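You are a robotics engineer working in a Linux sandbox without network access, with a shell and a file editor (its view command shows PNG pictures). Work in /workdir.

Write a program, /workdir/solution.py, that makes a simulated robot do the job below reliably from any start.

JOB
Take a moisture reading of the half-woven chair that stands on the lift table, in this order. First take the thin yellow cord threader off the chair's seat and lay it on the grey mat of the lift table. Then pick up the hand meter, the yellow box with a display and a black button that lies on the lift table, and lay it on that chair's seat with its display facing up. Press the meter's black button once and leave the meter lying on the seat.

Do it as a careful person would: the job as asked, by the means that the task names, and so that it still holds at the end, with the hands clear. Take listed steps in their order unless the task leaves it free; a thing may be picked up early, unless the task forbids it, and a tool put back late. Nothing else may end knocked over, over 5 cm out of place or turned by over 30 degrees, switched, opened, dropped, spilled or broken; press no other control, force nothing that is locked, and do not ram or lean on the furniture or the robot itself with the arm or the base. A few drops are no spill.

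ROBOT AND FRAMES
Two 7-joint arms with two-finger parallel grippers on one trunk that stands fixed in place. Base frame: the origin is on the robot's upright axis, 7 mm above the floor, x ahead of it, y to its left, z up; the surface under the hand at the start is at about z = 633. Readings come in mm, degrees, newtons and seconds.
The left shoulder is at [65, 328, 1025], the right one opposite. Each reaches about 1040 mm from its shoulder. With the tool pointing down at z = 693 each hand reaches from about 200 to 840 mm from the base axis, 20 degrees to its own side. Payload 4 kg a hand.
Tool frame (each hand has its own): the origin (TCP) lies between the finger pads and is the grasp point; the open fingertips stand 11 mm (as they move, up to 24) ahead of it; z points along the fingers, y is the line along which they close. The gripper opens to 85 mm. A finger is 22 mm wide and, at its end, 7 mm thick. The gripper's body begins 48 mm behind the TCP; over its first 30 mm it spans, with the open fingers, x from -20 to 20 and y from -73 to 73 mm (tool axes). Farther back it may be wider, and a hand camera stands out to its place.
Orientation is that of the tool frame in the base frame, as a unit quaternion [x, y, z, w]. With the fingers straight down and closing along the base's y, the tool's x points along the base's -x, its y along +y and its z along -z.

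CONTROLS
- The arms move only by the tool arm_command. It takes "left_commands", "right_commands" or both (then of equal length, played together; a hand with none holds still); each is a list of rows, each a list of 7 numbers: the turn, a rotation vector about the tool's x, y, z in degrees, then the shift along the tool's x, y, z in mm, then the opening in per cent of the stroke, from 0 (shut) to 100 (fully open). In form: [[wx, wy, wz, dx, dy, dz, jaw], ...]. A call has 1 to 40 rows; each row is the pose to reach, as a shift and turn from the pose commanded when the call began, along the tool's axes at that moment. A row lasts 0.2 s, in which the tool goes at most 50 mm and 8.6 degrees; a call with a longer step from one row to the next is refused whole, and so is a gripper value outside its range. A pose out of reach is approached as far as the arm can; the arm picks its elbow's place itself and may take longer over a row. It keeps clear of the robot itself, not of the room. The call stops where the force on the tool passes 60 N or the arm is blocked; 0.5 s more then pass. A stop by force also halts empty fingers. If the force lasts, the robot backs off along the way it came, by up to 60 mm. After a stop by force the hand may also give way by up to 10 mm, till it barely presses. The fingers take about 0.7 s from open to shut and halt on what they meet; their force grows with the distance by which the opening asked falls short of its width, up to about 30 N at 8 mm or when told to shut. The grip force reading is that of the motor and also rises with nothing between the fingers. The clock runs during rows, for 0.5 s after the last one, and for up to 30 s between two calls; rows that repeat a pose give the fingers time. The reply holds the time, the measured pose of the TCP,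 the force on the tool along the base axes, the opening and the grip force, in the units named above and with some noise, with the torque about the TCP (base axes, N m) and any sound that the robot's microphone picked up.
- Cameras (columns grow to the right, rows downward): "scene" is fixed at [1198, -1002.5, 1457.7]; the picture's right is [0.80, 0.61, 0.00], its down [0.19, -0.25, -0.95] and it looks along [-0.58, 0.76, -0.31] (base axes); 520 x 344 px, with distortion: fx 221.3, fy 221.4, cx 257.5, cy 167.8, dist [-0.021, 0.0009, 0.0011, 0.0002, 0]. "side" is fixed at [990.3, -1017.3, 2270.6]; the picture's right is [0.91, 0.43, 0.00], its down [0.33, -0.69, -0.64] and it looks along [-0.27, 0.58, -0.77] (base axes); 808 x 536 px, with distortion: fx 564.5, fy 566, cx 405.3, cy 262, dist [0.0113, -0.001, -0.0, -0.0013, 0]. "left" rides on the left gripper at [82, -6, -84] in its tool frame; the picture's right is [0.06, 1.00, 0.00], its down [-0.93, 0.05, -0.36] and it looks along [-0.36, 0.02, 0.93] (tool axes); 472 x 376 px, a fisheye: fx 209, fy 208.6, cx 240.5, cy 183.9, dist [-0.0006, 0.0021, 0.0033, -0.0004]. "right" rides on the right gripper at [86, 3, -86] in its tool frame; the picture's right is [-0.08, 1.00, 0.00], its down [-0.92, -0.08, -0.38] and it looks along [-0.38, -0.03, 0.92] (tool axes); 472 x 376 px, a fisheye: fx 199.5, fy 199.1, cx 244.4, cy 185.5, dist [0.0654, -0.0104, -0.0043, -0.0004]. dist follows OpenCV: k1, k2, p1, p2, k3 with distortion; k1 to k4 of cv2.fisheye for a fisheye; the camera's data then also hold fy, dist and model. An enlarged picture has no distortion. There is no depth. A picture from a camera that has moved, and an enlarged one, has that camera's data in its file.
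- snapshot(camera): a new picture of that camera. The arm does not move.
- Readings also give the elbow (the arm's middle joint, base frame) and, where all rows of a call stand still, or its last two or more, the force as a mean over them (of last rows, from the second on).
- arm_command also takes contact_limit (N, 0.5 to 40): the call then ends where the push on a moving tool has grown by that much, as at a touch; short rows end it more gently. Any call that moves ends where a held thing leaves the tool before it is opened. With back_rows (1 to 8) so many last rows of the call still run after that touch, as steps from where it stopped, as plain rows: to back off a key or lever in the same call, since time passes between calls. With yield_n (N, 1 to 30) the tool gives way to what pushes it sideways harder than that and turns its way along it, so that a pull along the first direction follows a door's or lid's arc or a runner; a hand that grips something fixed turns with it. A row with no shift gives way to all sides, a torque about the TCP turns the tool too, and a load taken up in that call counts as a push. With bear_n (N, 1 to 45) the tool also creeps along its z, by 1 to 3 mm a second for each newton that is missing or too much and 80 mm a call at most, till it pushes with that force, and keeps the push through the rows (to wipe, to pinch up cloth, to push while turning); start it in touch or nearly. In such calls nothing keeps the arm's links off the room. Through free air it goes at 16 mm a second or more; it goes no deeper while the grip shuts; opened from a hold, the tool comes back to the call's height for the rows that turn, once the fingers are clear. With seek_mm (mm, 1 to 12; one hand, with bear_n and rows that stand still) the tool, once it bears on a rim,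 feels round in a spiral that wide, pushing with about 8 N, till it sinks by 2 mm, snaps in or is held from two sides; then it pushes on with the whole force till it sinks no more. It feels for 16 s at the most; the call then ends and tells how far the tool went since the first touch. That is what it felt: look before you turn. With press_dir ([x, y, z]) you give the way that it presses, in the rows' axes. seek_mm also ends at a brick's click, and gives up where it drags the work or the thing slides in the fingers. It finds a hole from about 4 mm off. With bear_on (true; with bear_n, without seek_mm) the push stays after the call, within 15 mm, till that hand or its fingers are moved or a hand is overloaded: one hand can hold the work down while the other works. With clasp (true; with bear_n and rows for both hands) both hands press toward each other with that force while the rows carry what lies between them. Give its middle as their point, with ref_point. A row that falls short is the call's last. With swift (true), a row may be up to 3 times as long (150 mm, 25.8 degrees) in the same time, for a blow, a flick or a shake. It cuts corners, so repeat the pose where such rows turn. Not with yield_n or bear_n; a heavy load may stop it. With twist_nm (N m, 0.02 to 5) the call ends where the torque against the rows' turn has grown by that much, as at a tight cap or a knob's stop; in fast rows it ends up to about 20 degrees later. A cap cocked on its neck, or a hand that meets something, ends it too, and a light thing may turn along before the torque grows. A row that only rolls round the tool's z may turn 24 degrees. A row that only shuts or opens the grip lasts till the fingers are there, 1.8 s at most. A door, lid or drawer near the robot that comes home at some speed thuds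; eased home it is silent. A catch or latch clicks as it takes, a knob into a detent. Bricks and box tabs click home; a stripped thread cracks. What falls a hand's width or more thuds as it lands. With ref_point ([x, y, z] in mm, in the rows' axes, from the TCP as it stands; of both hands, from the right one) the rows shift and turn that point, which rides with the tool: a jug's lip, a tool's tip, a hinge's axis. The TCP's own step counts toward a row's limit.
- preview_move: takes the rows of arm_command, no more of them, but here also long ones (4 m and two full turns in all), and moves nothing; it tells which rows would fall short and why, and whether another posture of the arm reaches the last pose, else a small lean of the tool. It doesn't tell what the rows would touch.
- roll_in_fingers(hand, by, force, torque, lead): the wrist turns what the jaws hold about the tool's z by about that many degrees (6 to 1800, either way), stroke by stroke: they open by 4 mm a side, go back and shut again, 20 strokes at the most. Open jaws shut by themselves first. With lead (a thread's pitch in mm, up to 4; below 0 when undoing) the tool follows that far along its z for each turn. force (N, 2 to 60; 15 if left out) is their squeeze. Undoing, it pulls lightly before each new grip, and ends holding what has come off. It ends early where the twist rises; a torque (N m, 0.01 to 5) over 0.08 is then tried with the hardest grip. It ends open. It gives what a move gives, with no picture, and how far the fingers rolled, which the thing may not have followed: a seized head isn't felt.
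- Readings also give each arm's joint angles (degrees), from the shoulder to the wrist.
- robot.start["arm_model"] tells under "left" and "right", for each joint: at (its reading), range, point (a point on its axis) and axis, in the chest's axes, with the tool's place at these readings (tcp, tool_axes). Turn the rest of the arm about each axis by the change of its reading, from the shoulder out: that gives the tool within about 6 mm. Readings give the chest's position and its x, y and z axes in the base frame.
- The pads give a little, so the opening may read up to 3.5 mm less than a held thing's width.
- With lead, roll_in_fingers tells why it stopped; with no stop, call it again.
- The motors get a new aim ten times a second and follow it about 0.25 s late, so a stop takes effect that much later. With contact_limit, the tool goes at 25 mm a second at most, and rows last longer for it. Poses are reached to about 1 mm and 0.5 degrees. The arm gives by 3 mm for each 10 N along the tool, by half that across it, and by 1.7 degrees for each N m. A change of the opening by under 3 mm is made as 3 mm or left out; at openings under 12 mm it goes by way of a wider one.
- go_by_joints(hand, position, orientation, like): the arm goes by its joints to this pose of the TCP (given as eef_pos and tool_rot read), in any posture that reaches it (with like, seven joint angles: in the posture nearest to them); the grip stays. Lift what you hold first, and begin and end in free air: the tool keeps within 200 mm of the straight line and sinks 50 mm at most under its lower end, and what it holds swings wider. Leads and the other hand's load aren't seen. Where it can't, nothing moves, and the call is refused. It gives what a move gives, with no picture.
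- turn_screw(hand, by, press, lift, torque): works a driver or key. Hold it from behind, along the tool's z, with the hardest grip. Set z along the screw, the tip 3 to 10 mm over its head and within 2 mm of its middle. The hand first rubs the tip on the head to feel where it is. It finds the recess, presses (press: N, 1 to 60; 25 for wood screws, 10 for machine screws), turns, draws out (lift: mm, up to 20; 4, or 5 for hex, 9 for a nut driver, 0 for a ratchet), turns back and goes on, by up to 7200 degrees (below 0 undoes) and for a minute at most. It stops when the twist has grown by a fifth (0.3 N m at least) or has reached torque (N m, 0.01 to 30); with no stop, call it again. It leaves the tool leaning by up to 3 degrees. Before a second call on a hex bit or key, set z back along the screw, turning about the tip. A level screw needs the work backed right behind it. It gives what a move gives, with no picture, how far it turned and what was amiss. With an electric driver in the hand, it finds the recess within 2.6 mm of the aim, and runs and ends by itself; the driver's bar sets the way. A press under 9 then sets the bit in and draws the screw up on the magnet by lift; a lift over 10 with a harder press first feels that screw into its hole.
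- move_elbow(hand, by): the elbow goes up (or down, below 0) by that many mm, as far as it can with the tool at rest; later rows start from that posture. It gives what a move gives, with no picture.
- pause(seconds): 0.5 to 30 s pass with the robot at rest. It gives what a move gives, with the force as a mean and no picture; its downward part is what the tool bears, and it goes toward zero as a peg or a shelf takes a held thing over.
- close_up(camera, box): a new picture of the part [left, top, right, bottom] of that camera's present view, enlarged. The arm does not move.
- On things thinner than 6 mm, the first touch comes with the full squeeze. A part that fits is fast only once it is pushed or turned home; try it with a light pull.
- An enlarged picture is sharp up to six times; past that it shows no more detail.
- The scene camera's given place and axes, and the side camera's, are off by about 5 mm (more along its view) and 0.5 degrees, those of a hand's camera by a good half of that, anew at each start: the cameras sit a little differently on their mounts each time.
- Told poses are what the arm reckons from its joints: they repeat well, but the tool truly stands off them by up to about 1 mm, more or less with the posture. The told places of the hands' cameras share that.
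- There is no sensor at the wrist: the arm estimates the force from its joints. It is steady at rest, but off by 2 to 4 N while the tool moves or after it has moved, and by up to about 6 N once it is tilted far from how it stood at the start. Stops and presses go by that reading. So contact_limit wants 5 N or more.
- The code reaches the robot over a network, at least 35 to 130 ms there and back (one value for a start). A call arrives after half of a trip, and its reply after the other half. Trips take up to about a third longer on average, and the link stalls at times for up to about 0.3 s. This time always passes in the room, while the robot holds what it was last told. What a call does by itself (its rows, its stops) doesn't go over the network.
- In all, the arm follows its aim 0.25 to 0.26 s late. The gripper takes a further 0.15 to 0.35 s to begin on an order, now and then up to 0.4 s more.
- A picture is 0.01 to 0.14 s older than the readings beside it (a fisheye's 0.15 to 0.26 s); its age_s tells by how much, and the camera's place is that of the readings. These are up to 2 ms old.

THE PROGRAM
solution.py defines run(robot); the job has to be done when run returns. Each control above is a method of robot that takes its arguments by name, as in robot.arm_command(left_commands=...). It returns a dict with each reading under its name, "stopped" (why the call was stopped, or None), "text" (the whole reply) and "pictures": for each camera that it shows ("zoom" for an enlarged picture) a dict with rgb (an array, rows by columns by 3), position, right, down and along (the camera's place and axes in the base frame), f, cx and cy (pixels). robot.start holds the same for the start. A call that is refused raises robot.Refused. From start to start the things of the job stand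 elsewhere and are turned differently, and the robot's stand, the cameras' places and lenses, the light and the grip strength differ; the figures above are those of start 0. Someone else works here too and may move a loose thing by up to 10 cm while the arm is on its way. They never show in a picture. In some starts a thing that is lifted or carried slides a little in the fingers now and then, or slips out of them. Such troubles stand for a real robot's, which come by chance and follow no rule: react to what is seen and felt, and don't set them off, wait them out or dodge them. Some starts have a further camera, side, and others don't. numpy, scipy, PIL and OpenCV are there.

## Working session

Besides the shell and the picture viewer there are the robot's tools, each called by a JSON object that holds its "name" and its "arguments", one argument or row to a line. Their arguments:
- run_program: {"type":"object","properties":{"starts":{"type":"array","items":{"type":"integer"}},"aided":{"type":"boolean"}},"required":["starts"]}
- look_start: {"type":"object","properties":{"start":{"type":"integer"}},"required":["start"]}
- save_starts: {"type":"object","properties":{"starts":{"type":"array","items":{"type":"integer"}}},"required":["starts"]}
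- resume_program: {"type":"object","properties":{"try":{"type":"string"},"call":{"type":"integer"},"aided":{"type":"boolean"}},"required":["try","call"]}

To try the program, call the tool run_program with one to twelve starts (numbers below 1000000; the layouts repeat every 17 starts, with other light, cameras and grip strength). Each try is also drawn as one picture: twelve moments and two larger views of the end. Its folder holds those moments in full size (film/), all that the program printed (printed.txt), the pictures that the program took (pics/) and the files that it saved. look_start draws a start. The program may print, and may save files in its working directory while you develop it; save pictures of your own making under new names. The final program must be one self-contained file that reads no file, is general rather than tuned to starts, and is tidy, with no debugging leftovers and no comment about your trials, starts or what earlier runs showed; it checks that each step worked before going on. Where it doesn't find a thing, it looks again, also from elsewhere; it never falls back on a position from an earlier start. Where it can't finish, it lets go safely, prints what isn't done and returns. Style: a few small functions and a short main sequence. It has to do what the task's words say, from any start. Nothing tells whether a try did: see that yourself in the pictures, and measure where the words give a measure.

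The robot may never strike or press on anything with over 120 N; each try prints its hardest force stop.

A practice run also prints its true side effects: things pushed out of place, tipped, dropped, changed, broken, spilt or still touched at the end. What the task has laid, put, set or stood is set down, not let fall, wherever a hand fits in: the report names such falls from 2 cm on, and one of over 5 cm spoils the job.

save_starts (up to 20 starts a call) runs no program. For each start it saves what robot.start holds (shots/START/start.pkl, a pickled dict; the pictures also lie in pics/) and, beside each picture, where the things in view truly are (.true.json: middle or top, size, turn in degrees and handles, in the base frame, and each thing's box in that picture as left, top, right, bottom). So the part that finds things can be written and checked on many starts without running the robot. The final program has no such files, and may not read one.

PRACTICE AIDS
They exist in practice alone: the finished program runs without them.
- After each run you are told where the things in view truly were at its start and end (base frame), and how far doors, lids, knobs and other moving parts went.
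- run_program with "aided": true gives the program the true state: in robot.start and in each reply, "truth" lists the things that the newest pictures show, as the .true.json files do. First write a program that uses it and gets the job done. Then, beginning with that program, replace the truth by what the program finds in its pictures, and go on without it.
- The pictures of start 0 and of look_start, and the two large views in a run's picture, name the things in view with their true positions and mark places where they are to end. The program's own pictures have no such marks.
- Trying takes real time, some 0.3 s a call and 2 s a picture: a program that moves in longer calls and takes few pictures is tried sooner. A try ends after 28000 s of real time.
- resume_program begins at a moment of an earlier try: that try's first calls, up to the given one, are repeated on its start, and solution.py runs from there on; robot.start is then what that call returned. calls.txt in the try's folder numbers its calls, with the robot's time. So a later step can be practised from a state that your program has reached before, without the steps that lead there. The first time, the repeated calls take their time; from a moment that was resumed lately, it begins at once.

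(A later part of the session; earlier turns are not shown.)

```bash
cd /workdir; ls; ls dev dev/parts runs; cat dev/parts/a_head.py dev/parts/b_see.py
```

```text
dev
pics
runs
shots
solution.py
start0
tmp
dev:
chair1.py
common.py
fake.py
fitmodel.py
kin0.py
mont.py
motion0.py
overlay.py
parts
t1.py
t2.py

dev/parts:
a_head.py
b_see.py
c_arm.py
d_job.py
y_aid.py
z_log.py

runs:
003_start0
004_start10
006_start10
"""Takes a moisture reading of the half-woven chair on the lift table.

Places are in mm in the chair's frame, which is found anew by the cameras: the origin lies
on the mat under the chair, x points to the table's end with the tools, y to the backrest
and z up. Poses are 4 x 4 matrices; most functions also take whole stacks of them.
"""
from collections import namedtuple

import cv2
import numpy as np
from numpy.linalg import inv, norm
from scipy.spatial.transform import Rotation

RNG = np.random.default_rng(0)


def both_sides(rods):
    return np.vstack([rods, np.multiply(rods, [-1, 1, 1, -1, 1, 1, 1])])


# Rods are (one end, other end, radius); balls are (middle, radius).
BARE_WOOD = both_sides([
    (225, -194, 30, 226, -194, 350, 16), (178, 132, 30, 178, 132, 400, 15.5),  # legs
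    (180, 144, 520, 184, 186, 730, 15), (221, -170, 301, 181, 105, 300, 8.5),  # post, rung
    (200, -172, 160, 25, -31, 158, 10.5), (150, 108, 160, 25, 11, 159, 10.5),  # cross
    (5, -194, 421, 55, -194, 421, 12), (5, 131, 428, 55, 131, 428, 13),  # seat rails
    (206, -62, 437, 192, 45, 437, 12), (160, 180, 712, 10, 200, 716, 36),  # side rail, crest
    (160, 153, 547, 85, 165, 547, 12), (75, 166, 547, 10, 169, 547, 12)])  # back rail
FURNITURE = np.vstack([both_sides([
    (226, -194, 0, 226, -194, 428, 25), (178, 132, 0, 178, 132, 460, 18),
    (178, 132, 460, 186, 195, 770, 20), (224, -190, 300, 180, 130, 300, 16),
    (226, -194, 160, -178, 132, 160, 13), (220, -190, 434, 182, 130, 434, 20),
    (226, -194, 421, 0, -194, 421, 19), (178, 131, 428, 0, 131, 428, 19),
    (160, -175, 410, 140, 110, 410, 30), (100, -175, 410, 90, 110, 410, 30),
    (30, -175, 410, 30, 110, 410, 30), (178, 150, 547, 0, 170, 547, 14),
    (182, 165, 600, 0, 180, 600, 14), (182, 172, 650, 0, 188, 650, 14),
    (185, 180, 700, 0, 196, 700, 14), (185, 188, 740, 0, 205, 760, 16)]),
    (437, -78, 15, 235, -121, 299, 3),  # tie cord
    (235, 255, 15, 390, 245, 15, 22), (235, 330, 20, 400, 320, 20, 28)])  # stapler
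TRUNK = np.array([(110, -420, 712, 110, 420, 712, 42), (0, -420, 690, 0, 420, 690, 70),
                  (-50, 0, 700, -50, 0, 1600, 45), (0, -50, 1580, 0, 50, 1580, 90)])
HAND = np.array([(0, 45, -62, 27), (0, -45, -62, 27), (0, 0, -110, 41), (0, 0, -160, 39),
                 (0, 0, -210, 40), (0, 0, -260, 48), (84, 0, -98, 21), (-32, 0, -100, 24),
                 (55, 26, -153, 24), (55, -26, -153, 24)])
FINGERS = np.array([(0, 45, -12, 25), (0, -45, -12, 25), (0, 0, 5, 22)])

# A level is (height, lowest x and y, highest x and y).
SEAT = (442, (-250, -220), (250, 170))
TABLE = (0, (-60, -255), (455, 350))
MAT_FRONT = (0, (235, -205), (380, 22))
WOVEN_BAND = (110, -11, 439)

# A thing's x runs along it, its y is gripped; parts are boxes (middle, half sizes).
Thing = namedtuple('Thing', 'name parts balls')
THREADER = Thing('cord threader',
                 np.array([(0, 0, 0, 19.5, 10.5, 5.5), (50, 0, 0, 30.5, 2.2, 2.2)]),
                 np.array([(0, 0, 0, 20), (40, 0, 0, 12), (70, 0, 0, 12)]))
METER = Thing('meter',
              np.array([(0, 0, 0, 59.5, 24.5, 12), (-10.5, 0, 17.5, 8, 8, 5.5),
                        (30, 0, 12.5, 11, 19, 0.5)]),
              np.array([(-38, 0, 0, 28), (0, 0, 0, 28), (42, 0, 0, 28)]))


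class Trouble(Exception):
    """A step did not work."""


# ---------------------------------------------------------------- geometry

def unit(vectors):
    return vectors / (norm(vectors, axis=-1, keepdims=True) + 1e-9)


def grid(*ranges):
    return np.stack(np.meshgrid(*ranges), -1).reshape(-1, len(ranges)).astype(float)


def shift(x=0, y=0, z=0):
    at = np.stack(np.broadcast_arrays(x, y, z), -1)
    pose = np.tile(np.eye(4), at.shape[:-1] + (1, 1))
    pose[..., :3, 3] = at
    return pose


def turn(axis, degrees):
    i, j = {'x': (1, 2), 'y': (2, 0), 'z': (0, 1)}[axis]
    pose, angle = shift(np.zeros_like(degrees)), np.radians(degrees)
    pose[..., i, i] = pose[..., j, j] = np.cos(angle)
    pose[..., j, i], pose[..., i, j] = np.sin(angle), -np.sin(angle)
    return pose


def posed(values):
    """The pose of x, y, z, yaw and, where given, pitch and roll."""
    pose = shift(*values.T[:3])
    for axis, degrees in zip('zyx', values.T[3:]):
        pose = pose @ turn(axis, degrees)
    return pose


def rotated(pose, vectors):
    return vectors @ np.swapaxes(pose[..., :3, :3], -1, -2)


def moved(pose, points):
    return rotated(pose, np.atleast_2d(points)) + pose[..., None, :3, 3]


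def rod_distance(points, rods):
    flat, rods = np.float32(points).reshape(-1, 3), np.float32(rods)
    end, span = rods[:, :3], rods[:, 3:6] - rods[:, :3]
    along, length = flat @ span.T - (end * span).sum(1), (span ** 2).sum(1)
    share = np.clip(along / length, 0, 1)
    square = ((flat ** 2).sum(1)[:, None] - 2 * flat @ end.T + (end ** 2).sum(1)
              + share * (share * length - 2 * along))
    return (np.sqrt(np.abs(square)) - rods[:, 6]).min(1).reshape(points.shape[:-1])


def depth_inside(level, points):
    return np.minimum(points[..., :2] - level[1], level[2] - points[..., :2]).min(-1)


def improve(score, pool, spread, rounds, keep=12, brood=120):
    """Breeds the best rows of the pool, ever more finely; gives the best and its score."""
    marks = score(pool)
    for scale in np.geomspace(1, 0.06, rounds):
        best = np.argsort(-marks)[:keep]
        pool, marks = pool[best], marks[best]
        a, b, c = pool[RNG.integers(len(pool), size=(3, brood))]
        young = a + (b - c) * RNG.random((brood, 1)) + RNG.normal(size=a.shape) * spread * scale
        pool, marks = np.vstack([pool, young]), np.r_[marks, score(young)]
    return pool[marks.argmax()], marks.max()


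# ---------------------------------------------------------------- pictures

def camera_pose(picture):
    axes = [picture[key] for key in ('right', 'down', 'along', 'position')]
    return np.vstack([np.transpose(axes), (0, 0, 0, 1)])


def in_frame(picture, frame=np.eye(4)):
    return dict(picture, pose=inv(frame) @ camera_pose(picture))


def project(picture, points):
    pose = picture['pose']
    x, y, z = np.moveaxis((points - pose[:3, 3]) @ pose[:3, :3], -1, 0)
    off_axis = np.hypot(x, y) + 1e-9
    if picture.get('model') == 'fisheye':
        radius, terms = np.arctan2(off_axis, np.maximum(z, 0)), picture['dist']
    else:
        radius, terms = off_axis / np.maximum(z, 1e-3), picture.get('dist', ())[:2]
    scale = radius * np.polyval([*terms[::-1], 1], np.minimum(radius, 1.8) ** 2) / off_axis
    return np.stack([picture['cx'] + picture['f'] * x * scale,
                     picture['cy'] + picture.get('fy', picture['f']) * y * scale], -1)


def sample(image, pixels):
    return cv2.remap(image, np.float32(pixels), None, cv2.INTER_LINEAR)


def top_view(picture, level, cell=2):
    """The picture laid flat on a level, and the place of each of its cells."""
    height, low, high = level
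    x, y = np.meshgrid(*(np.arange(a, b, cell) for a, b in zip(low, high)))
    places = np.dstack([x, y, np.full(x.shape, height + 8.0)])
    return np.float32(sample(picture['rgb'], project(picture, places))), places


def edge_map(picture, blur_mm):
    """For each pixel: the direction of an edge (its angle doubled) and a warm tint."""
    light = cv2.GaussianBlur(np.log(np.float32(picture['rgb']) + 15), (0, 0), 0.8)
    dx, dy = cv2.Sobel(light, -1, 1, 0) / 8, cv2.Sobel(light, -1, 0, 1) / 8
    xx, yy, xy = (dx * dx).sum(2), (dy * dy).sum(2), (dx * dy).sum(2)
    warm = np.clip(4 * (light[..., 0] - light[..., 2]), 0, 1)
    layers = np.dstack([(yy - xx) / (xx + yy + 0.01), -2 * xy / (xx + yy + 0.01), warm])
    distance = 600 if picture.get('model') == 'fisheye' else 1300
    return cv2.GaussianBlur(layers, (0, 0), max(0.5, blur_mm * picture['f'] / distance))


def chair_scorer(pictures, blur_mm):
    """Rates rows of x, y, z, yaw (base frame) by the edges along the chair's bare wood."""
    rods = [np.linspace(rod, rod[[3, 4, 5, 3, 4, 5, 6]] + np.r_[0, 0, 0, rod[3:6] - rod[:3], 0],
                        2 + int(norm(rod[3:6] - rod[:3]) / (15 + 3 * blur_mm)))
            for rod in BARE_WOOD]
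    rods = np.vstack(rods)
    maps = [(in_frame(picture), edge_map(picture, blur_mm)) for picture in pictures]

    def match(picture, edges, chairs):
        points, along = moved(chairs, rods[:, :3]), rotated(chairs, unit(rods[:, 3:6] - rods[:, :3]))
        across = unit(np.cross(points - picture['position'], along)) * rods[:, 6:]
        middle = project(picture, points)
        side, ahead = (project(picture, points + way) - middle for way in (across, along))
        angle = 2 * np.arctan2(ahead[..., 1], ahead[..., 0])
        seen = sample(edges, middle + side) + sample(edges, middle - side)
        aligned = seen[..., 0] * np.cos(angle) + seen[..., 1] * np.sin(angle)
        return (aligned * (0.3 + sample(edges, middle)[..., 2])).mean(1)

    return lambda pool: np.concatenate([
        np.mean([match(*pair, posed(part)) for pair in maps], 0)
        for part in np.array_split(pool, len(pool) // 1000 + 1)])


def find_chair(pictures):
    """Searches all the space before the robot; gives x, y, z, yaw and how well they fit."""
    pool = grid(range(300, 1150, 40), range(-800, 801, 40), [640], range(0, 360, 12))
    for blur_mm, keep, brood in ((20, 800, 12), (10, 200, 20), (6, 40, 40)):
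        best = pool[np.argsort(-chair_scorer(pictures, blur_mm)(pool))[:keep]]
        scatter = RNG.normal(size=(keep * brood, 4)) * blur_mm * [0.7, 0.7, 0.4, 0.2]
        pool = np.vstack([best, np.repeat(best, brood, 0) + scatter])
    return improve(chair_scorer(pictures, 3), pool, [5, 5, 5, 1], 10)


def refit_chair(pictures, guess):
    for blur_mm in (6, 2):
        spread = np.multiply(blur_mm, [1.3, 1.3, 1.3, 0.2])
        guess, _ = improve(chair_scorer(pictures, blur_mm), guess[None], spread, 14)
    return guess


def yellowness(rgb):
    red, green, blue = np.moveaxis(np.float32(rgb), -1, 0)
    return (np.minimum(1.2 * red, green) - blue - 0.5 * np.maximum(red - green, 0)) / (np.maximum(red, green) + 25)


def bare_mat(picture):
    """Gives a function that tells how far places on the mat are from what lies on it."""
    rgb, _ = top_view(picture, TABLE)
    ribs = cv2.morphologyEx(cv2.GaussianBlur(rgb, (0, 0), 0.7), cv2.MORPH_CLOSE, np.ones((5, 5)))
    light = np.log(ribs + 10)
    tint = light - light.mean(2, keepdims=True)
    tint -= np.median(tint[30:230, 150:225], axis=(0, 1))
    grey = np.uint8(40 * light.mean(2))
    contrast = (np.float32(grey) - cv2.medianBlur(grey, 51)) / 40
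    bare = (norm(tint, axis=2) < 0.15) & (np.abs(contrast) < 0.4)
    room = 2 * cv2.distanceTransform(cv2.medianBlur(np.uint8(bare), 3), cv2.DIST_L2, 5)
    return lambda points: sample(room, (points[..., :2] - TABLE[1]) / 2)
```

```bash
cd /workdir; cat dev/parts/c_arm.py
```

```text
# ---------------------------------------------------------------- the arm

def links(start, side, chair, joints):
    """For rows of joint angles: the joints' places, their axes and the tool's pose."""
    model = start['arm_model'][side]
    chest, tool = shift(*start['chest position']), shift(*model['tcp'])
    chest[:3, :3], tool[:3, :3] = np.transpose(start['chest axes']), np.transpose(model['tool_axes'])
    link = np.tile(inv(chair) @ chest, (len(joints), 1, 1))
    places, axes = [], []
    for point, axis, angle in zip(model['point'], unit(np.array(model['axis'])),
                                  np.radians(joints - model['at']).T[..., None, None]):
        places.append(moved(link, point)[:, 0])
        axes.append(rotated(link, axis))
        twist = np.zeros((4, 4))
        twist[:3] = np.c_[np.cross(np.eye(3), axis), np.cross(point, axis)]
        link = link @ (np.eye(4) + np.sin(angle) * twist + (1 - np.cos(angle)) * (twist @ twist))
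    return np.stack(places, 1), np.stack(axes, 1), link @ tool


class Arm:
    """The working arm: its readings, its plain moves and its camera."""

    def __init__(self, robot, side, chair):
        self.robot, self.side, self.chair = robot, side, chair
        self.reply, self.opening, self.load = robot.start, 85, np.empty((0, 4))
        self.low, self.high = np.transpose(robot.start['arm_model'][side]['range'])

    def read(self, name):
        return np.array(self.reply[f'{self.side}_{name}'])

    def tool(self):
        pose = shift(*self.read('eef_pos'))
        pose[:3, :3] = Rotation.from_quat(self.read('tool_rot')).as_matrix()
        return inv(self.chair) @ pose

    def links(self, joints):
        return links(self.robot.start, self.side, self.chair, joints)

    def command(self, steps, **options):
        rows = np.c_[steps, np.full(len(steps), self.opening / 0.85)].round(3).tolist()
        self.reply = self.robot.arm_command(**{f'{self.side}_commands': rows}, **options)

    def jaws(self, opening):
        self.opening = opening
        self.command(np.zeros((2, 6)))

    def glide(self, goal, speed, **options):
        """Goes straight toward the goal; tells whether it got there."""
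        step = inv(self.tool()) @ goal
        spin = Rotation.from_matrix(step[:3, :3]).as_rotvec(degrees=True)
        count = min(40, 1 + int(max(norm(spin) / 6, norm(step[:3, 3]) / (0.2 * speed))))
        self.command(np.linspace(0, np.r_[spin, step[:3, 3]], count + 1)[1:], **options)
        return not self.reply['stopped'] and norm((self.tool() - goal)[:3, 3]) < 5

    def line(self, goal, speed=100, **options):
        if not self.glide(goal, speed, **options):
            raise Trouble(self.reply['stopped'] or 'the hand fell short of its goal')

    def touch_down(self, depth, force):
        """Sinks slowly till the hand, or what it holds, meets something."""
        self.glide(shift(z=-depth) @ self.tool(), 9, contact_limit=force)
        if not self.reply['stopped']:
            raise Trouble('the hand met nothing where it should have')

    def swing(self, joints):
        pose = self.chair @ self.links(joints[None])[2][0]
        self.reply = self.robot.go_by_joints(
            hand=self.side, position=pose[:3, 3].tolist(), like=joints.tolist(),
            orientation=Rotation.from_matrix(pose[:3, :3]).as_quat().tolist())
        if self.reply['stopped']:
            raise Trouble(self.reply['stopped'])

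    def snapshot(self):
        return in_frame(self.robot.snapshot(camera=self.side)['pictures'][self.side], self.chair)

    def close_up(self, view, place, radius):
        """Enlarges the part of the present view that shows a ball round the place."""
        rim = project(view, place + radius * unit(grid(*[(-1, 0, 1)] * 3)))
        low, high = np.clip([rim.min(0), rim.max(0)], 0, view['rgb'].shape[1::-1]).astype(int)
        reply = self.robot.close_up(camera=self.side, box=[*low.tolist(), *high.tolist()])
        return in_frame(reply['pictures']['zoom'], self.chair)


# ---------------------------------------------------------------- planning

def solve(arm, goals, joints, rounds=30):
    """Inverse kinematics from the given angles; tells which of the goals were reached."""
    for _ in range(rounds):
        places, axes, tool = arm.links(joints)
        error = np.c_[(goals - tool)[:, :3, 3] / 300,
                      np.cross(tool[:, :3, :3], goals[:, :3, :3], axis=1).sum(2) / 2]
        slope = np.dstack([np.cross(axes, tool[:, None, :3, 3] - places) / 300, axes])
        step = slope @ np.linalg.solve(np.swapaxes(slope, 1, 2) @ slope + 0.002 * np.eye(6),
                                       error[..., None])
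        step = np.degrees(step[..., 0] / np.maximum(1, 2 * np.abs(step).max(1)))
        joints = np.clip(joints + step, arm.low + 4, arm.high - 4)
    return joints, (norm(error, axis=1) < 0.005) & (np.abs(goals - tool)[:, :3, :3].max((1, 2)) < 0.1)


def obstacles(arm):
    """Rods for the furniture, the robot's trunk and its resting arm."""
    start, other = arm.robot.start, {'left': 'right', 'right': 'left'}[arm.side]
    places, _, tool = links(start, other, arm.chair, np.array([start[f'{other}_joint angles']]))
    resting = np.vstack([places[0, [1, 3, 5]], tool[0, :3, 3]])
    trunk = moved(inv(arm.chair), TRUNK[:, :6].reshape(-1, 3)).reshape(-1, 6)
    return np.vstack([FURNITURE, np.c_[trunk, TRUNK[:, 6]],
                      np.c_[resting[:-1], resting[1:], (70, 70, 100)]])


def clearance(arm, joints, balls=HAND):
    """The least gap between the arm, with these balls on its tool, and all around it."""
    places, _, tool = arm.links(joints)
    limbs = [np.linspace(places[:, a], places[:, b], 6, axis=1)[:, 1:] for a, b in ((1, 3), (3, 5))]
    points = np.hstack([*limbs, moved(tool, balls[:, :3])])
    radii = np.r_[70, 70, 70, 75, 90, 75, 65, 60, 60, 65, balls[:, 3]]
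    return (np.minimum(rod_distance(points, obstacles(arm)), points[..., 2] - 25) - radii).min(1)


def postures(arm, stations, tries):
    """For each list of poses, to be passed in a row: angles for its first, and their strain."""
    goals = np.repeat(stations, tries, 0)
    now = arm.read('joint angles')
    joints = now + RNG.normal(size=(len(goals), 7)) * [40, 25, 50, 15, 60, 40, 110]
    strain = np.zeros(len(goals))
    for index in reversed(range(goals.shape[1])):
        live = np.isfinite(strain)
        if live.any():
            joints[live], reached = solve(arm, goals[live, index], joints[live], 12 if strain.any() else 30)
            room = clearance(arm, joints[live])
            slack = np.minimum(joints[live] - arm.low - [0, 0, 0, 15, 0, 0, 0], arm.high - joints[live])
            cost = np.maximum(0, 25 - room) / 5 + np.maximum(0, 18 - slack).sum(1) / 8
            strain[live] = np.where(reached & (room > 0), np.maximum(strain[live], cost), np.inf)
    strain += norm((joints - now) * [1, 1, 1, 1, 1, 1, 0.4], axis=1) / 90
    best = strain.reshape(-1, tries).argmin(1) + tries * np.arange(len(stations))
    return joints[best], strain[best]


def route(arm, goal):
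    """Postures to pass so that arm and load keep clear, with the hand over the table."""
    now, balls = arm.read('joint angles'), np.vstack([HAND, FINGERS, arm.load])

    def corners(vias):
        inner = np.clip(vias.reshape(-1, 2, 7), arm.low + 3, arm.high - 3)
        return np.insert(inner, [0, 2], [now, goal], axis=1)

    def steps(vias, count):
        ends = corners(vias)
        return np.linspace(ends[:, :-1], ends[:, 1:], count, endpoint=False, axis=2).reshape(-1, 7)

    def score(vias):
        joints = steps(vias, 10)
        hand = arm.links(joints)[2][:, :3, 3]
        risk = (np.maximum(0, 45 - clearance(arm, joints, balls)) ** 2
                + np.maximum(0, 30 - depth_inside(TABLE, hand)) ** 2 / 20)
        travel = norm(np.diff(hand.reshape(len(vias), -1, 3), axis=1), axis=2).sum(1)
        turning = norm(np.diff(corners(vias), axis=1), axis=(1, 2))
        return -risk.reshape(len(vias), -1).mean(1) - travel / 10 - turning

    direct = np.linspace(now, goal, 4)[1:3].reshape(1, 14)
    needed = min(15, clearance(arm, np.array([now, goal]), balls).min() - 3)
    for spread in (12, 25, 45):
        vias, _ = improve(score, direct, spread, 16, keep=8, brood=60)
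        if clearance(arm, steps(vias, 50), balls).min() > needed:
            return corners(vias)[0, 1:]
    return None


def reach(arm, stations, costs=0):
    """Takes the arm to the first pose of the handiest list of poses; gives that list's index."""
    joints, strain = postures(arm, stations, int(np.clip(2500 // len(stations), 6, 60)))
    total = strain + costs
    for index in np.argsort(total)[:min(5, np.isfinite(total).sum())]:
        way = route(arm, joints[index])
        if way is not None:
            for posture in way:
                arm.swing(posture)
            return index
    raise Trouble('the arm has no clear way there')


def approach(tools):
    """For poses of the tool at work: where it waits and looks, where it sinks from, and they."""
    return np.stack([shift(z=35) @ tools @ shift(z=-50), shift(z=22) @ tools, tools], -3)


def look_at(arm, place, distance):
    """Points the hand's camera at a place, from any side where nothing is in the way."""
    yaw, tilt, roll = RNG.uniform((0, 0, 0), (360, 45, 360), (200, 3)).T
    cameras = (shift(*place) @ turn('z', yaw) @ turn('y', 180 + tilt) @ turn('z', roll)
               @ shift(z=-distance))
    sight = np.linspace(cameras[:, :3, 3], place, 20, axis=1)[:, :-4]
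    hidden = np.maximum(0, 35 - rod_distance(sight, FURNITURE).min(1))
    tools = cameras @ turn('y', 12) @ shift(-84, 0, 85)
    reach(arm, tools[:, None], tilt / 20 + hidden / 10)
```

```bash
cd /workdir; cat dev/parts/d_job.py dev/parts/y_aid.py dev/parts/z_log.py dev/fake.py dev/common.py
```

```text
# ---------------------------------------------------------------- the job

def take_bearings(robot):
    """Finds the chair and picks the arm nearer to the work."""
    pictures = robot.start['pictures']
    guess, fit = find_chair(pictures.values())
    work = moved(posed(guess), (200, 50, 0))[0]
    return Arm(robot, 'left' if work[1] > 0 else 'right', posed(guess)), guess


def survey(arm, guess):
    """Looks the mat and the seat over, which also places the chair more exactly."""
    views = [arm.robot.start['pictures'][arm.side]]
    look_at(arm, (320, 0, 0), 560)
    views.append(arm.snapshot())
    mat = arm.close_up(views[-1], (300, 0, 0), 230)
    look_at(arm, (20, 20, SEAT[0]), 300)
    views.append(arm.snapshot())
    arm.chair = posed(refit_chair(views, guess))
    return bare_mat(in_frame(mat, arm.chair))


def grip_poses(along, pitch, flip, tips):
    """Tool poses in a thing's frame, with the fingertips' lowest edge at the height given."""
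    angle = np.radians(pitch)
    lowest = 11 * np.abs(np.sin(angle)) + 5 * np.cos(angle)
    return (shift(along, 0, tips + lowest) @ turn('y', 180 + pitch) @ turn('z', flip)
            @ shift(z=-18))


def levelled(pose):
    return shift(*pose[:3, 3]) @ turn('z', np.degrees(np.arctan2(pose[1, 0], pose[0, 0])))


def holds(arm, thing):
    return arm.opening == 0 and arm.read('finger_gap') > 3


def pick(arm, thing, level, grips, costs, by_touch):
    """Comes near, looks again and takes the thing with the handiest grip; gives its index."""
    pose = search(arm, thing, level)
    arm.jaws(2 * thing.parts[0, 4] + 28)
    for _ in range(4):
        index = reach(arm, approach(levelled(pose) @ grips), costs)
        before, pose = pose, search(arm, thing, level)
        if norm(moved(pose, thing.balls[:, :3]) - moved(before, thing.balls[:, :3]), axis=1).max() < 15:
            break
    wait, above, tool = approach(levelled(pose) @ grips[index])
    arm.line(above)
    if by_touch:
        arm.touch_down(40, 6)
        arm.line(shift(z=2) @ arm.tool())
    else:
        arm.line(tool, 25, contact_limit=8)
    arm.jaws(0)
    held = inv(arm.tool()) @ pose
    arm.load = np.c_[moved(held, thing.balls[:, :3]), thing.balls[:, 3]]
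    arm.line(above, 50)
    arm.line(wait)
    if not holds(arm, thing):
        raise Trouble(f'the {thing.name} is not in the fingers')
    return index


def lay(arm, thing, tools, costs):
    stations = approach(tools)
    wait, above, tool = stations[reach(arm, stations, costs)]
    peek(arm, thing)
    arm.line(above)
    arm.touch_down(40, 6)
    arm.jaws(arm.read('finger_gap') + 16)
    arm.load = np.empty((0, 4))
    arm.line(shift(z=30) @ arm.tool(), 50)
    arm.line(wait)
    arm.jaws(85)


def move_threader(arm, mat_room):
    pitch, flip, yaw, roll = grid(range(0, 61, 10), (0, 180), (0, -10, -20, -30), (5, 12, 19)).T
    grips = grip_poses(0, pitch, flip, -6)
    index = pick(arm, THREADER, SEAT, turn('x', roll) @ turn('z', yaw) @ grips,
                 (yaw / 20) ** 2 + ((roll - 11) / 7) ** 2 + (pitch / 50) ** 2, True)
    places = posed(grid(range(235, 381, 5), range(-205, 23, 5), [6], range(0, 360, 10)))
    outline = np.vstack([grid((-20, 0, 20), (-11, 11), [0]), grid((-10, 10), (-25, 25), [0]), grid(range(0, 86, 7), [0], [0])])
    room = np.concatenate([mat_room(moved(part, outline)).min(1) for part in np.array_split(places, 10)])
    inside = depth_inside(MAT_FRONT, moved(places, THREADER.balls[:2, :3])).min(1)
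    gap = (rod_distance(moved(places @ grips[index], HAND[:, :3]), FURNITURE) - HAND[:, 3]).min(1)
    costs = np.maximum(0, 14 - room) / 2 + np.maximum(0, 15 - inside) / 5 + np.maximum(0, 25 - gap) / 5 + 20 * (gap < 0) + 20 * (inside < 0)
    best = np.argsort(costs)[:150]
    print('spots', [(places[i][:2, 3].tolist(), round(np.degrees(np.arctan2(places[i][1, 0], places[i][0, 0]))), round(float(room[i])), round(inside[i]), round(gap[i])) for i in best[:4]])
    lay(arm, THREADER, places[best] @ grips[index], costs[best])
    search(arm, THREADER, TABLE)


def move_meter(arm):
    pitch, flip = grid(range(-35, 36, 10), (0, 180)).T
    grips = grip_poses(0, pitch, flip, -7)
    yaw = np.array([-20, -10, 0, 10, 20, 160, 170, 180, 190, 200])
    places = shift(*WOVEN_BAND) @ shift(z=13) @ turn('z', yaw)
    askew = 3 * np.abs(np.sin(np.radians(yaw)))
    strain = postures(arm, approach((places @ grips[:, None]).reshape(-1, 4, 4)), 12)[1]
    costs = (strain.reshape(len(grips), -1) + askew).min(1) + (pitch / 35) ** 2
    look_at(arm, (345, 110, 0), 300)
    index = pick(arm, METER, TABLE, grips, costs, False)
    print('grip', pitch[index], flip[index])
    lay(arm, METER, places @ grips[index], askew)


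def press_button(arm):
    pose = search(arm, METER, SEAT)
    arm.jaws(0)
    pitch, flip, yaw = grid((10, 20, 30), (0, 180), range(0, 360, 15)).T
    presses = turn('z', yaw) @ turn('y', 180 + pitch) @ shift(11, 0, -24) @ turn('z', flip)
    button = lambda pose: shift(*moved(pose, (-10.5, 0, 23))[0])
    index = reach(arm, approach(button(pose) @ presses), pitch / 20)
    pose = search(arm, METER, SEAT)
    wait, above, tool = approach(button(pose) @ presses[index])
    arm.line(shift(z=12) @ tool)
    arm.touch_down(28, 15)
    print('pressed to', (arm.tool() - tool)[:3, 3], arm.reply['text'][-300:])
    arm.glide(above, 60)
    print(arm.reply['text'][-200:])
    arm.line(wait)
    search(arm, METER, SEAT)


def run(robot):
    arm, guess = take_bearings(robot)
    mat_room = survey(arm, guess)
    move_threader(arm, mat_room)
    move_meter(arm)
    press_button(arm)

def search(arm,thing,level):
    TAG[0]=thing.name
    v=arm.snapshot();p=true_pose(arm.robot.T,arm.chair,thing)
    arm.close_up(v,moved(p,thing.balls[1,:3])[0],85)
    p=true_pose(arm.robot.T,arm.chair,thing)
    print('truth',thing.name,p[:3,3],np.degrees(np.arctan2(p[1,0],p[0,0])).round())
    return p
def peek(arm,thing): search(arm,thing,None)

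# ======== development wrapper ========
import time,pickle
np.set_printoptions(suppress=True,precision=1,linewidth=200)
class Logged:
    def __init__(s,r):
        s.r=r;s.start=r.start;s.Refused=r.Refused;s.n=0;s.T={t['name']:t for t in r.start.get('truth',[])};s.arm=None;s.t=time.process_time();s.log=[]
    def __getattr__(s,name):
        f=getattr(s.r,name)
        def call(**kw):
            cpu=time.process_time()-s.t
            try: out=f(**kw)
            except s.r.Refused as e:
                print('REFUSED',name,e);raise
            s.n+=1;s.t=time.process_time()
            s.T.update({t['name']:t for t in out.get('truth',[])})
            a=s.arm
            if a is not None:
                if 'clock' in out:
                    old,a.reply=a.reply,out
                    extra=[l for l in out['text'].split('\n') if not l.startswith(('clock','left','right','chest'))]
                    print(f"{s.n} t={out['clock']} cpu={cpu:.1f} {name[:5]} p={a.tool()[:3,3]} z={(a.tool()[:3,2]*100).round()} gap={a.read('finger_gap')} F={a.read('force')} q={a.read('joint angles').round().astype(int)}",(np.abs(a.read('joint angles')-kw['like']).max().round() if 'like' in kw else ''),' | '.join(extra)[:200])
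                    a.reply=old
                else:
                    for c,p in out['pictures'].items():
                        s.log.append(dict(n=s.n,cam=c,pic={k:v for k,v in p.items() if k!='rgb'},truth=dict(s.T),tool=a.tool(),chair=a.chair,gap=float(a.read('finger_gap')),tag=TAG[0]))
                        pickle.dump(s.log,open('log.pkl','wb'))
            return out
        return call
TAG=['survey']
_init=Arm.__init__
def _i(self,robot,*a):
    _init(self,robot,*a);robot.arm=self
Arm.__init__=_i
def true_pose(T,chair,thing):
    if thing is THREADER:
        t=T['cord threader'];return inv(chair)@shift(*t['centre'])@turn('z',t['yaw'])@shift(-.3*t['size'][0])
    t=T['moisture meter'];return inv(chair)@shift(*t['centre'])@turn('z',t['yaw']+90)@shift(-7)
_run=run
def run(robot):
    L=Logged(robot)
    try: _run(L)
    finally:
        c=L.T.get('half-woven chair')
        if L.arm: print('chair',L.arm.chair[:3,3],np.degrees(np.arctan2(L.arm.chair[1,0],L.arm.chair[0,0])).round(1),c and (c['centre'][:2],c['foot_top_z'][0],c['yaw']))
        print(' '*1500)
# kinematic stand-in for the robot, to try the planner without the simulator
import sys,importlib.util,time
import common as cm, numpy as np
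from scipy.spatial.transform import Rotation
def load(path='/workdir/solution.py'):
    sp=importlib.util.spec_from_file_location('sol',path);m=importlib.util.module_from_spec(sp);sp.loader.exec_module(m);return m
class Fake:
    class Refused(Exception):pass
    def __init__(s,n,S):
        s.S=S;s.start=cm.start(n);s.start['truth']=list(cm.truth(n).values());s.st={k:v for k,v in s.start.items()};s.st['text']='';s.a=None
    def arm(s,h):
        a=object.__new__(s.S.Arm);s.S._init(a,s,h,np.eye(4));a.reply=s.st;return a
    def setq(s,h,q):
        T=s.arm(h).links(q[None])[2][0];s.st=dict(s.st);s.st.update({h+'_joint angles':q,h+'_eef_pos':T[:3,3],h+'_tool_rot':Rotation.from_matrix(T[:3,:3]).as_quat(),'stopped':None})
    def go_by_joints(s,hand,position,orientation,like):
        d=np.abs(np.array(like)-s.st[hand+'_joint angles']).max();s.setq(hand,np.array(like));s.st['clock']=round(s.st['clock']+d/20+.8,1);return s.st
    def arm_command(s,contact_limit=None,**kw):
        (k,rows),=kw.items();h=k.split('_')[0];a=s.arm(h);r=np.array(rows[-1]);touch=contact_limit and len(rows)>12
        if touch:r[:6]*=.55
        D=s.S.shift(*r[3:6]);D[:3,:3]=Rotation.from_rotvec(r[:3],degrees=True).as_matrix()
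        q,ok=s.S.solve(a,(a.tool()@D)[None],a.read('joint angles')[None]);s.setq(h,q[0])
        s.st[h+'_finger_gap']=r[6]*.85 or (22 if s.st[h+'_finger_gap']<50 else 50);s.st['stopped']='force' if touch else None;s.st['clock']=round(s.st['clock']+len(rows)*.2+.5,1);return s.st
    def snapshot(s,camera): return {'pictures':{camera:s.start['pictures'][camera]}}
    def close_up(s,camera,box): return {'pictures':{'zoom':s.start['pictures'][camera]}}
if __name__=='__main__':
    import os;os.chdir('/tmp');S=load();S.run(Fake(int(sys.argv[1]),S))
import json,pickle,glob,numpy as np,cv2
def truth(s):
    out={}
    for f in glob.glob(f'/workdir/shots/{s}/pics/*.true.json'):
        for t in json.load(open(f))['things']: out[t['name']]=t
    return out
def start(s): return pickle.load(open(f'/workdir/shots/{s}/start.pkl','rb'))
def rz(a):
    a=np.radians(a);c,s=np.cos(a),np.sin(a);return np.array([[c,-s,0],[s,c,0],[0,0,1.]])
def chair_frame(s):
    t=truth(s)['half-woven chair']
    return np.array([*t['centre'][:2],t['foot_top_z'][0]]),t['yaw']
def project(pic,P):
    P=np.asarray(P,float)-np.array(pic['position'])
    x,y,z=P@np.array(pic['right']),P@np.array(pic['down']),P@np.array(pic['along'])
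    d=pic.get('dist');m=pic.get('model')
    if m=='fisheye':
        r=np.hypot(x,y)+1e-9;th=np.arctan2(r,z);t2=th*th
        k=th*(1+t2*(d[0]+t2*(d[1]+t2*(d[2]+t2*d[3]))))/r
        u,v=x*k,y*k
    else:
        z=np.maximum(z,1e-3);u,v=x/z,y/z
        if d is not None:
            r2=u*u+v*v;k=1+r2*(d[0]+r2*(d[1]+r2*d[4]))
            u,v=u*k+2*d[2]*u*v+d[3]*(r2+2*u*u),v*k+d[2]*(r2+2*v*v)+2*d[3]*u*v
    return np.stack([pic['cx']+pic['f']*u,pic['cy']+pic.get('fy',pic['f'])*v],-1)
def ray(pic,uv):
    uv=np.asarray(uv,float)
    u=(uv[...,0]-pic['cx'])/pic['f'];v=(uv[...,1]-pic['cy'])/pic.get('fy',pic['f'])
    d=pic.get('dist');m=pic.get('model')
    if m=='fisheye':
        rd=np.hypot(u,v)+1e-12;th=rd.copy()
        for _ in range(20):
            t2=th*th;th=rd/(1+t2*(d[0]+t2*(d[1]+t2*(d[2]+t2*d[3]))))
        x,y,z=np.sin(th)*u/rd,np.sin(th)*v/rd,np.cos(th)
    else:
        x,y=u,v
        if d is not None:
            for _ in range(20):
                r2=x*x+y*y;k=1+r2*(d[0]+r2*(d[1]+r2*d[4]))
                x,y=(u-2*d[2]*x*y-d[3]*(r2+2*x*x))/k,(v-d[2]*(r2+2*y*y)-2*d[3]*x*y)/k
        z=np.ones_like(x)
    D=x[...,None]*np.array(pic['right'])+y[...,None]*np.array(pic['down'])+z[...,None]*np.array(pic['along'])
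    return D/np.linalg.norm(D,axis=-1,keepdims=True)
def loadpic(png):
    p=json.load(open(png[:-4]+'.json'));p['rgb']=cv2.imread(png)[...,::-1].copy()
    for k in('position','right','down','along'):p[k]=np.array(p[k])
    return p
REF={'mat':(8.3,-89.0),'c0':(437.2,-78.0),'c1':(235.2,-120.6),'chair':(0,0)}
def chair_frame(s):
    t=truth(s%17);c=t['half-woven chair']
    P=np.array([t['lift table mat']['top'][:2],t['dark tie cord']['corners'][0][:2],t['dark tie cord']['corners'][1][:2],c['centre'][:2]])
    Q=np.array(list(REF.values()))
    p,q=P-P.mean(0),Q-Q.mean(0)
    yaw=np.degrees(np.arctan2((q[:,0]*p[:,1]-q[:,1]*p[:,0]).sum(),(p*q).sum()))
    o=P.mean(0)-rz(yaw)[:2,:2]@Q.mean(0)
    z=np.mean([c['foot_top_z'][0],c['foot_top_z'][1]-790.3,c['centre'][2]-395.2])
    return np.array([*o,z]),yaw
def local(pic,s):
    o,yaw=chair_frame(s);R=rz(yaw);p=dict(pic)
    p['position']=(np.array(pic['position'])-o)@R
    for k in('right','down','along'):p[k]=np.array(pic[k])@R
    return p
def sample(pic,P):
    uv=project(pic,P).astype(np.float32)
    return cv2.remap(pic['rgb'],uv[...,0],uv[...,1],cv2.INTER_LINEAR)
def plane_view(pic,axis,val,ar,br,res=1.,grid=50):
    a=np.arange(ar[0],ar[1],res);b=np.arange(br[1],br[0],-res);A,B=np.meshgrid(a,b);V=np.full_like(A,val)
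    P=np.stack({'z':(A,B,V),'y':(A,V,B),'x':(V,A,B)}[axis],-1)
    im=np.ascontiguousarray(sample(pic,P)[...,::-1])
    if grid:
        for x in range(int(np.ceil(ar[0]/grid))*grid,ar[1],grid):
            cv2.putText(im,str(x),(int((x-ar[0])/res)-10,10),0,.33,(0,255,0),1)
            for y in range(int(np.ceil(br[0]/grid))*grid,br[1],grid):
                cv2.circle(im,(int((x-ar[0])/res),int((br[1]-y)/res)),1,(255,255,0),-1)
                cv2.putText(im,str(y),(0,int((br[1]-y)/res)+4),0,.33,(0,255,0),1)
    return im
def tl(pic,p,R):
    q=dict(pic);q['position']=(np.array(pic['position'])-p)@R
    for k in('right','down','along'):q[k]=np.array(pic[k])@R
    return q
```

View /workdir/start0/pics/000_side.png

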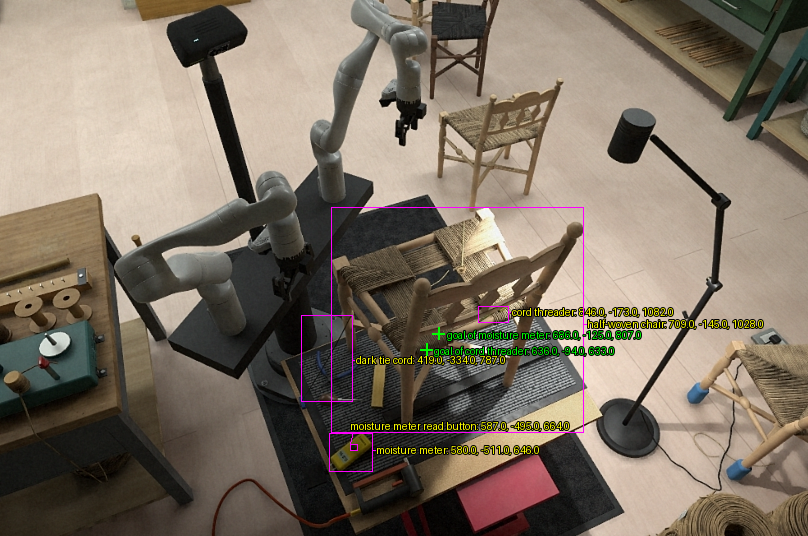

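```bash
cd /workdir/dev; cat > build.sh <<'E'
#!/bin/bash
# usage: build.sh aid|dev|final
cd /workdir/dev/parts
case $1 in
 aid) cat a_head.py b_see.py c_arm.py d_job.py y_aid.py z_log.py;;
 dev) cat a_head.py b_see.py c_arm.py d_job.py z_log.py;;
 final) cat a_head.py b_see.py c_arm.py d_job.py;;
esac > ${2:-/workdir/solution.py}
E
chmod +x build.sh; ./build.sh aid; time python3 fake.py 0 2>&1 | cut -c1-220 | grep -v '^ *$'
```

```text
1 t=1.8 cpu=4.4 go_by p=[351.2 -92.5 481.1] z=[  -5.   -7. -100.] gap=85.3 F=[0. 0. 0.] q=[114 -41  70  88  35 102 108] 0.0 
2 t=3.6 cpu=0.0 go_by p=[354.8 -42.2 470.3] z=[-11. -10. -99.] gap=85.3 F=[0. 0. 0.] q=[112 -40  80  84  32  97  87] 0.0 
3 t=5.4 cpu=0.0 go_by p=[373.7  17.1 460.5] z=[-18.  -7. -98.] gap=85.3 F=[0. 0. 0.] q=[109 -39  91  80  30  92  67] 0.0 
6 t=7.0 cpu=0.9 go_by p=[297.2  21.6 500.4] z=[-27.   6. -96.] gap=85.3 F=[0. 0. 0.] q=[116 -36  88  77  32  87  50] 0.0 
7 t=8.6 cpu=0.0 go_by p=[219.8   8.9 548.7] z=[-38.  15. -91.] gap=85.3 F=[0. 0. 0.] q=[122 -34  86  74  34  82  34] 0.0 
8 t=10.2 cpu=0.0 go_by p=[145.8 -22.2 604.2] z=[-51.  21. -83.] gap=85.3 F=[0. 0. 0.] q=[128 -31  83  71  36  76  18] 0.0 
truth cord threader [-97.2 117.7 445.7] 12.0
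12 t=11.1 cpu=0.0 arm_c p=[148.8 -23.8 605.3] z=[-52.  20. -83.] gap=48.99995 F=[0. 0. 0.] q=[128 -31  83  71  36  76  18]  
13 t=13.1 cpu=0.8 go_by p=[ 91.3 -63.  569. ] z=[-53.  27. -80.] gap=48.99995 F=[0. 0. 0.] q=[140 -40  73  80  61  78  -7] 0.0 
14 t=15.2 cpu=0.0 go_by p=[ 52.9 -79.  526.1] z=[-58.  44. -69.] gap=48.99995 F=[0. 0. 0.] q=[149 -48  69  96  87  80 -18] 0.0 
15 t=17.7 cpu=0.0 go_by p=[-39.7  91.7 513.7] z=[-84.  36. -40.] gap=48.99995 F=[0. 0. 0.] q=[152 -83  54  86 120  69 -19] 0.0 
truth cord threader [-97.2 117.7 445.7] 12.0
18 t=18.8 cpu=0.0 arm_c p=[-81.8 109.9 480.8] z=[-84.  36. -40.] gap=48.99995 F=[0. 0. 0.] q=[156 -86  56  80 123  64 -17]  
19 t=23.9 cpu=0.0 arm_c p=[-81.8 109.9 458.8] z=[-84.  36. -40.] gap=48.99995 F=[0. 0. 0.] q=[156 -88  57  82 125  63 -18]  
20 t=24.6 cpu=0.0 arm_c p=[-81.8 109.9 460.8] z=[-84.  36. -40.] gap=48.99995 F=[0. 0. 0.] q=[156 -88  57  82 125  64 -18]  
21 t=25.5 cpu=0.0 arm_c p=[-81.8 109.9 460.8] z=[-84.  36. -40.] gap=22 F=[0. 0. 0.] q=[156 -88  57  82 125  64 -18]  
22 t=26.6 cpu=0.0 arm_c p=[-81.8 109.9 480.8] z=[-84.  36. -40.] gap=22 F=[0. 0. 0.] q=[156 -86  56  80 123  64 -17]  
23 t=27.7 cpu=0.0 arm_c p=[-39.7  91.7 513.7] z=[-84.  36. -40.] gap=22 F=[0. 0. 0.] q=[152 -83  54  86 120  69 -19]  
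spots [([350.0, -95.0], -70, 14, 16, 31), ([360.0, -95.0], -80, 15, 13, 36), ([350.0, -90.0], -70, 13, 16, 26), ([355.0, -95.0], -70, 16, 11, 32)]
chair [ 707.5 -144.5  636.3] -130.7 ([709.0, -145.0], 633.0, -130.0)
Traceback (most recent call last):
  File "/workdir/dev/fake.py", line 26, in <module>
    import os;os.chdir('/tmp');S=load();S.run(Fake(int(sys.argv[1]),S))
                                        ~~~~~^^^^^^^^^^^^^^^^^^^^^^^^^^
  File "/workdir/solution.py", line 619, in run
    try: _run(L)
         ~~~~^^^
  File "/workdir/solution.py", line 566, in run
    move_threader(arm, mat_room)
    ~~~~~~~~~~~~~^^^^^^^^^^^^^^^
  File "/workdir/solution.py", line 527, in move_threader
    lay(arm, THREADER, places[best] @ grips[index], costs[best])
    ~~~^^^^^^^^^^^^^^^^^^^^^^^^^^^^^^^^^^^^^^^^^^^^^^^^^^^^^^^^^
  File "/workdir/solution.py", line 503, in lay
    wait, above, tool = stations[reach(arm, stations, costs)]
                                 ~~~~~^^^^^^^^^^^^^^^^^^^^^^
  File "/workdir/solution.py", line 418, in reach
    raise Trouble('the arm has no clear way there')
sol.Trouble: the arm has no clear way there
real	0m6.290s
user	0m7.706s
sys	0m0.531s
```

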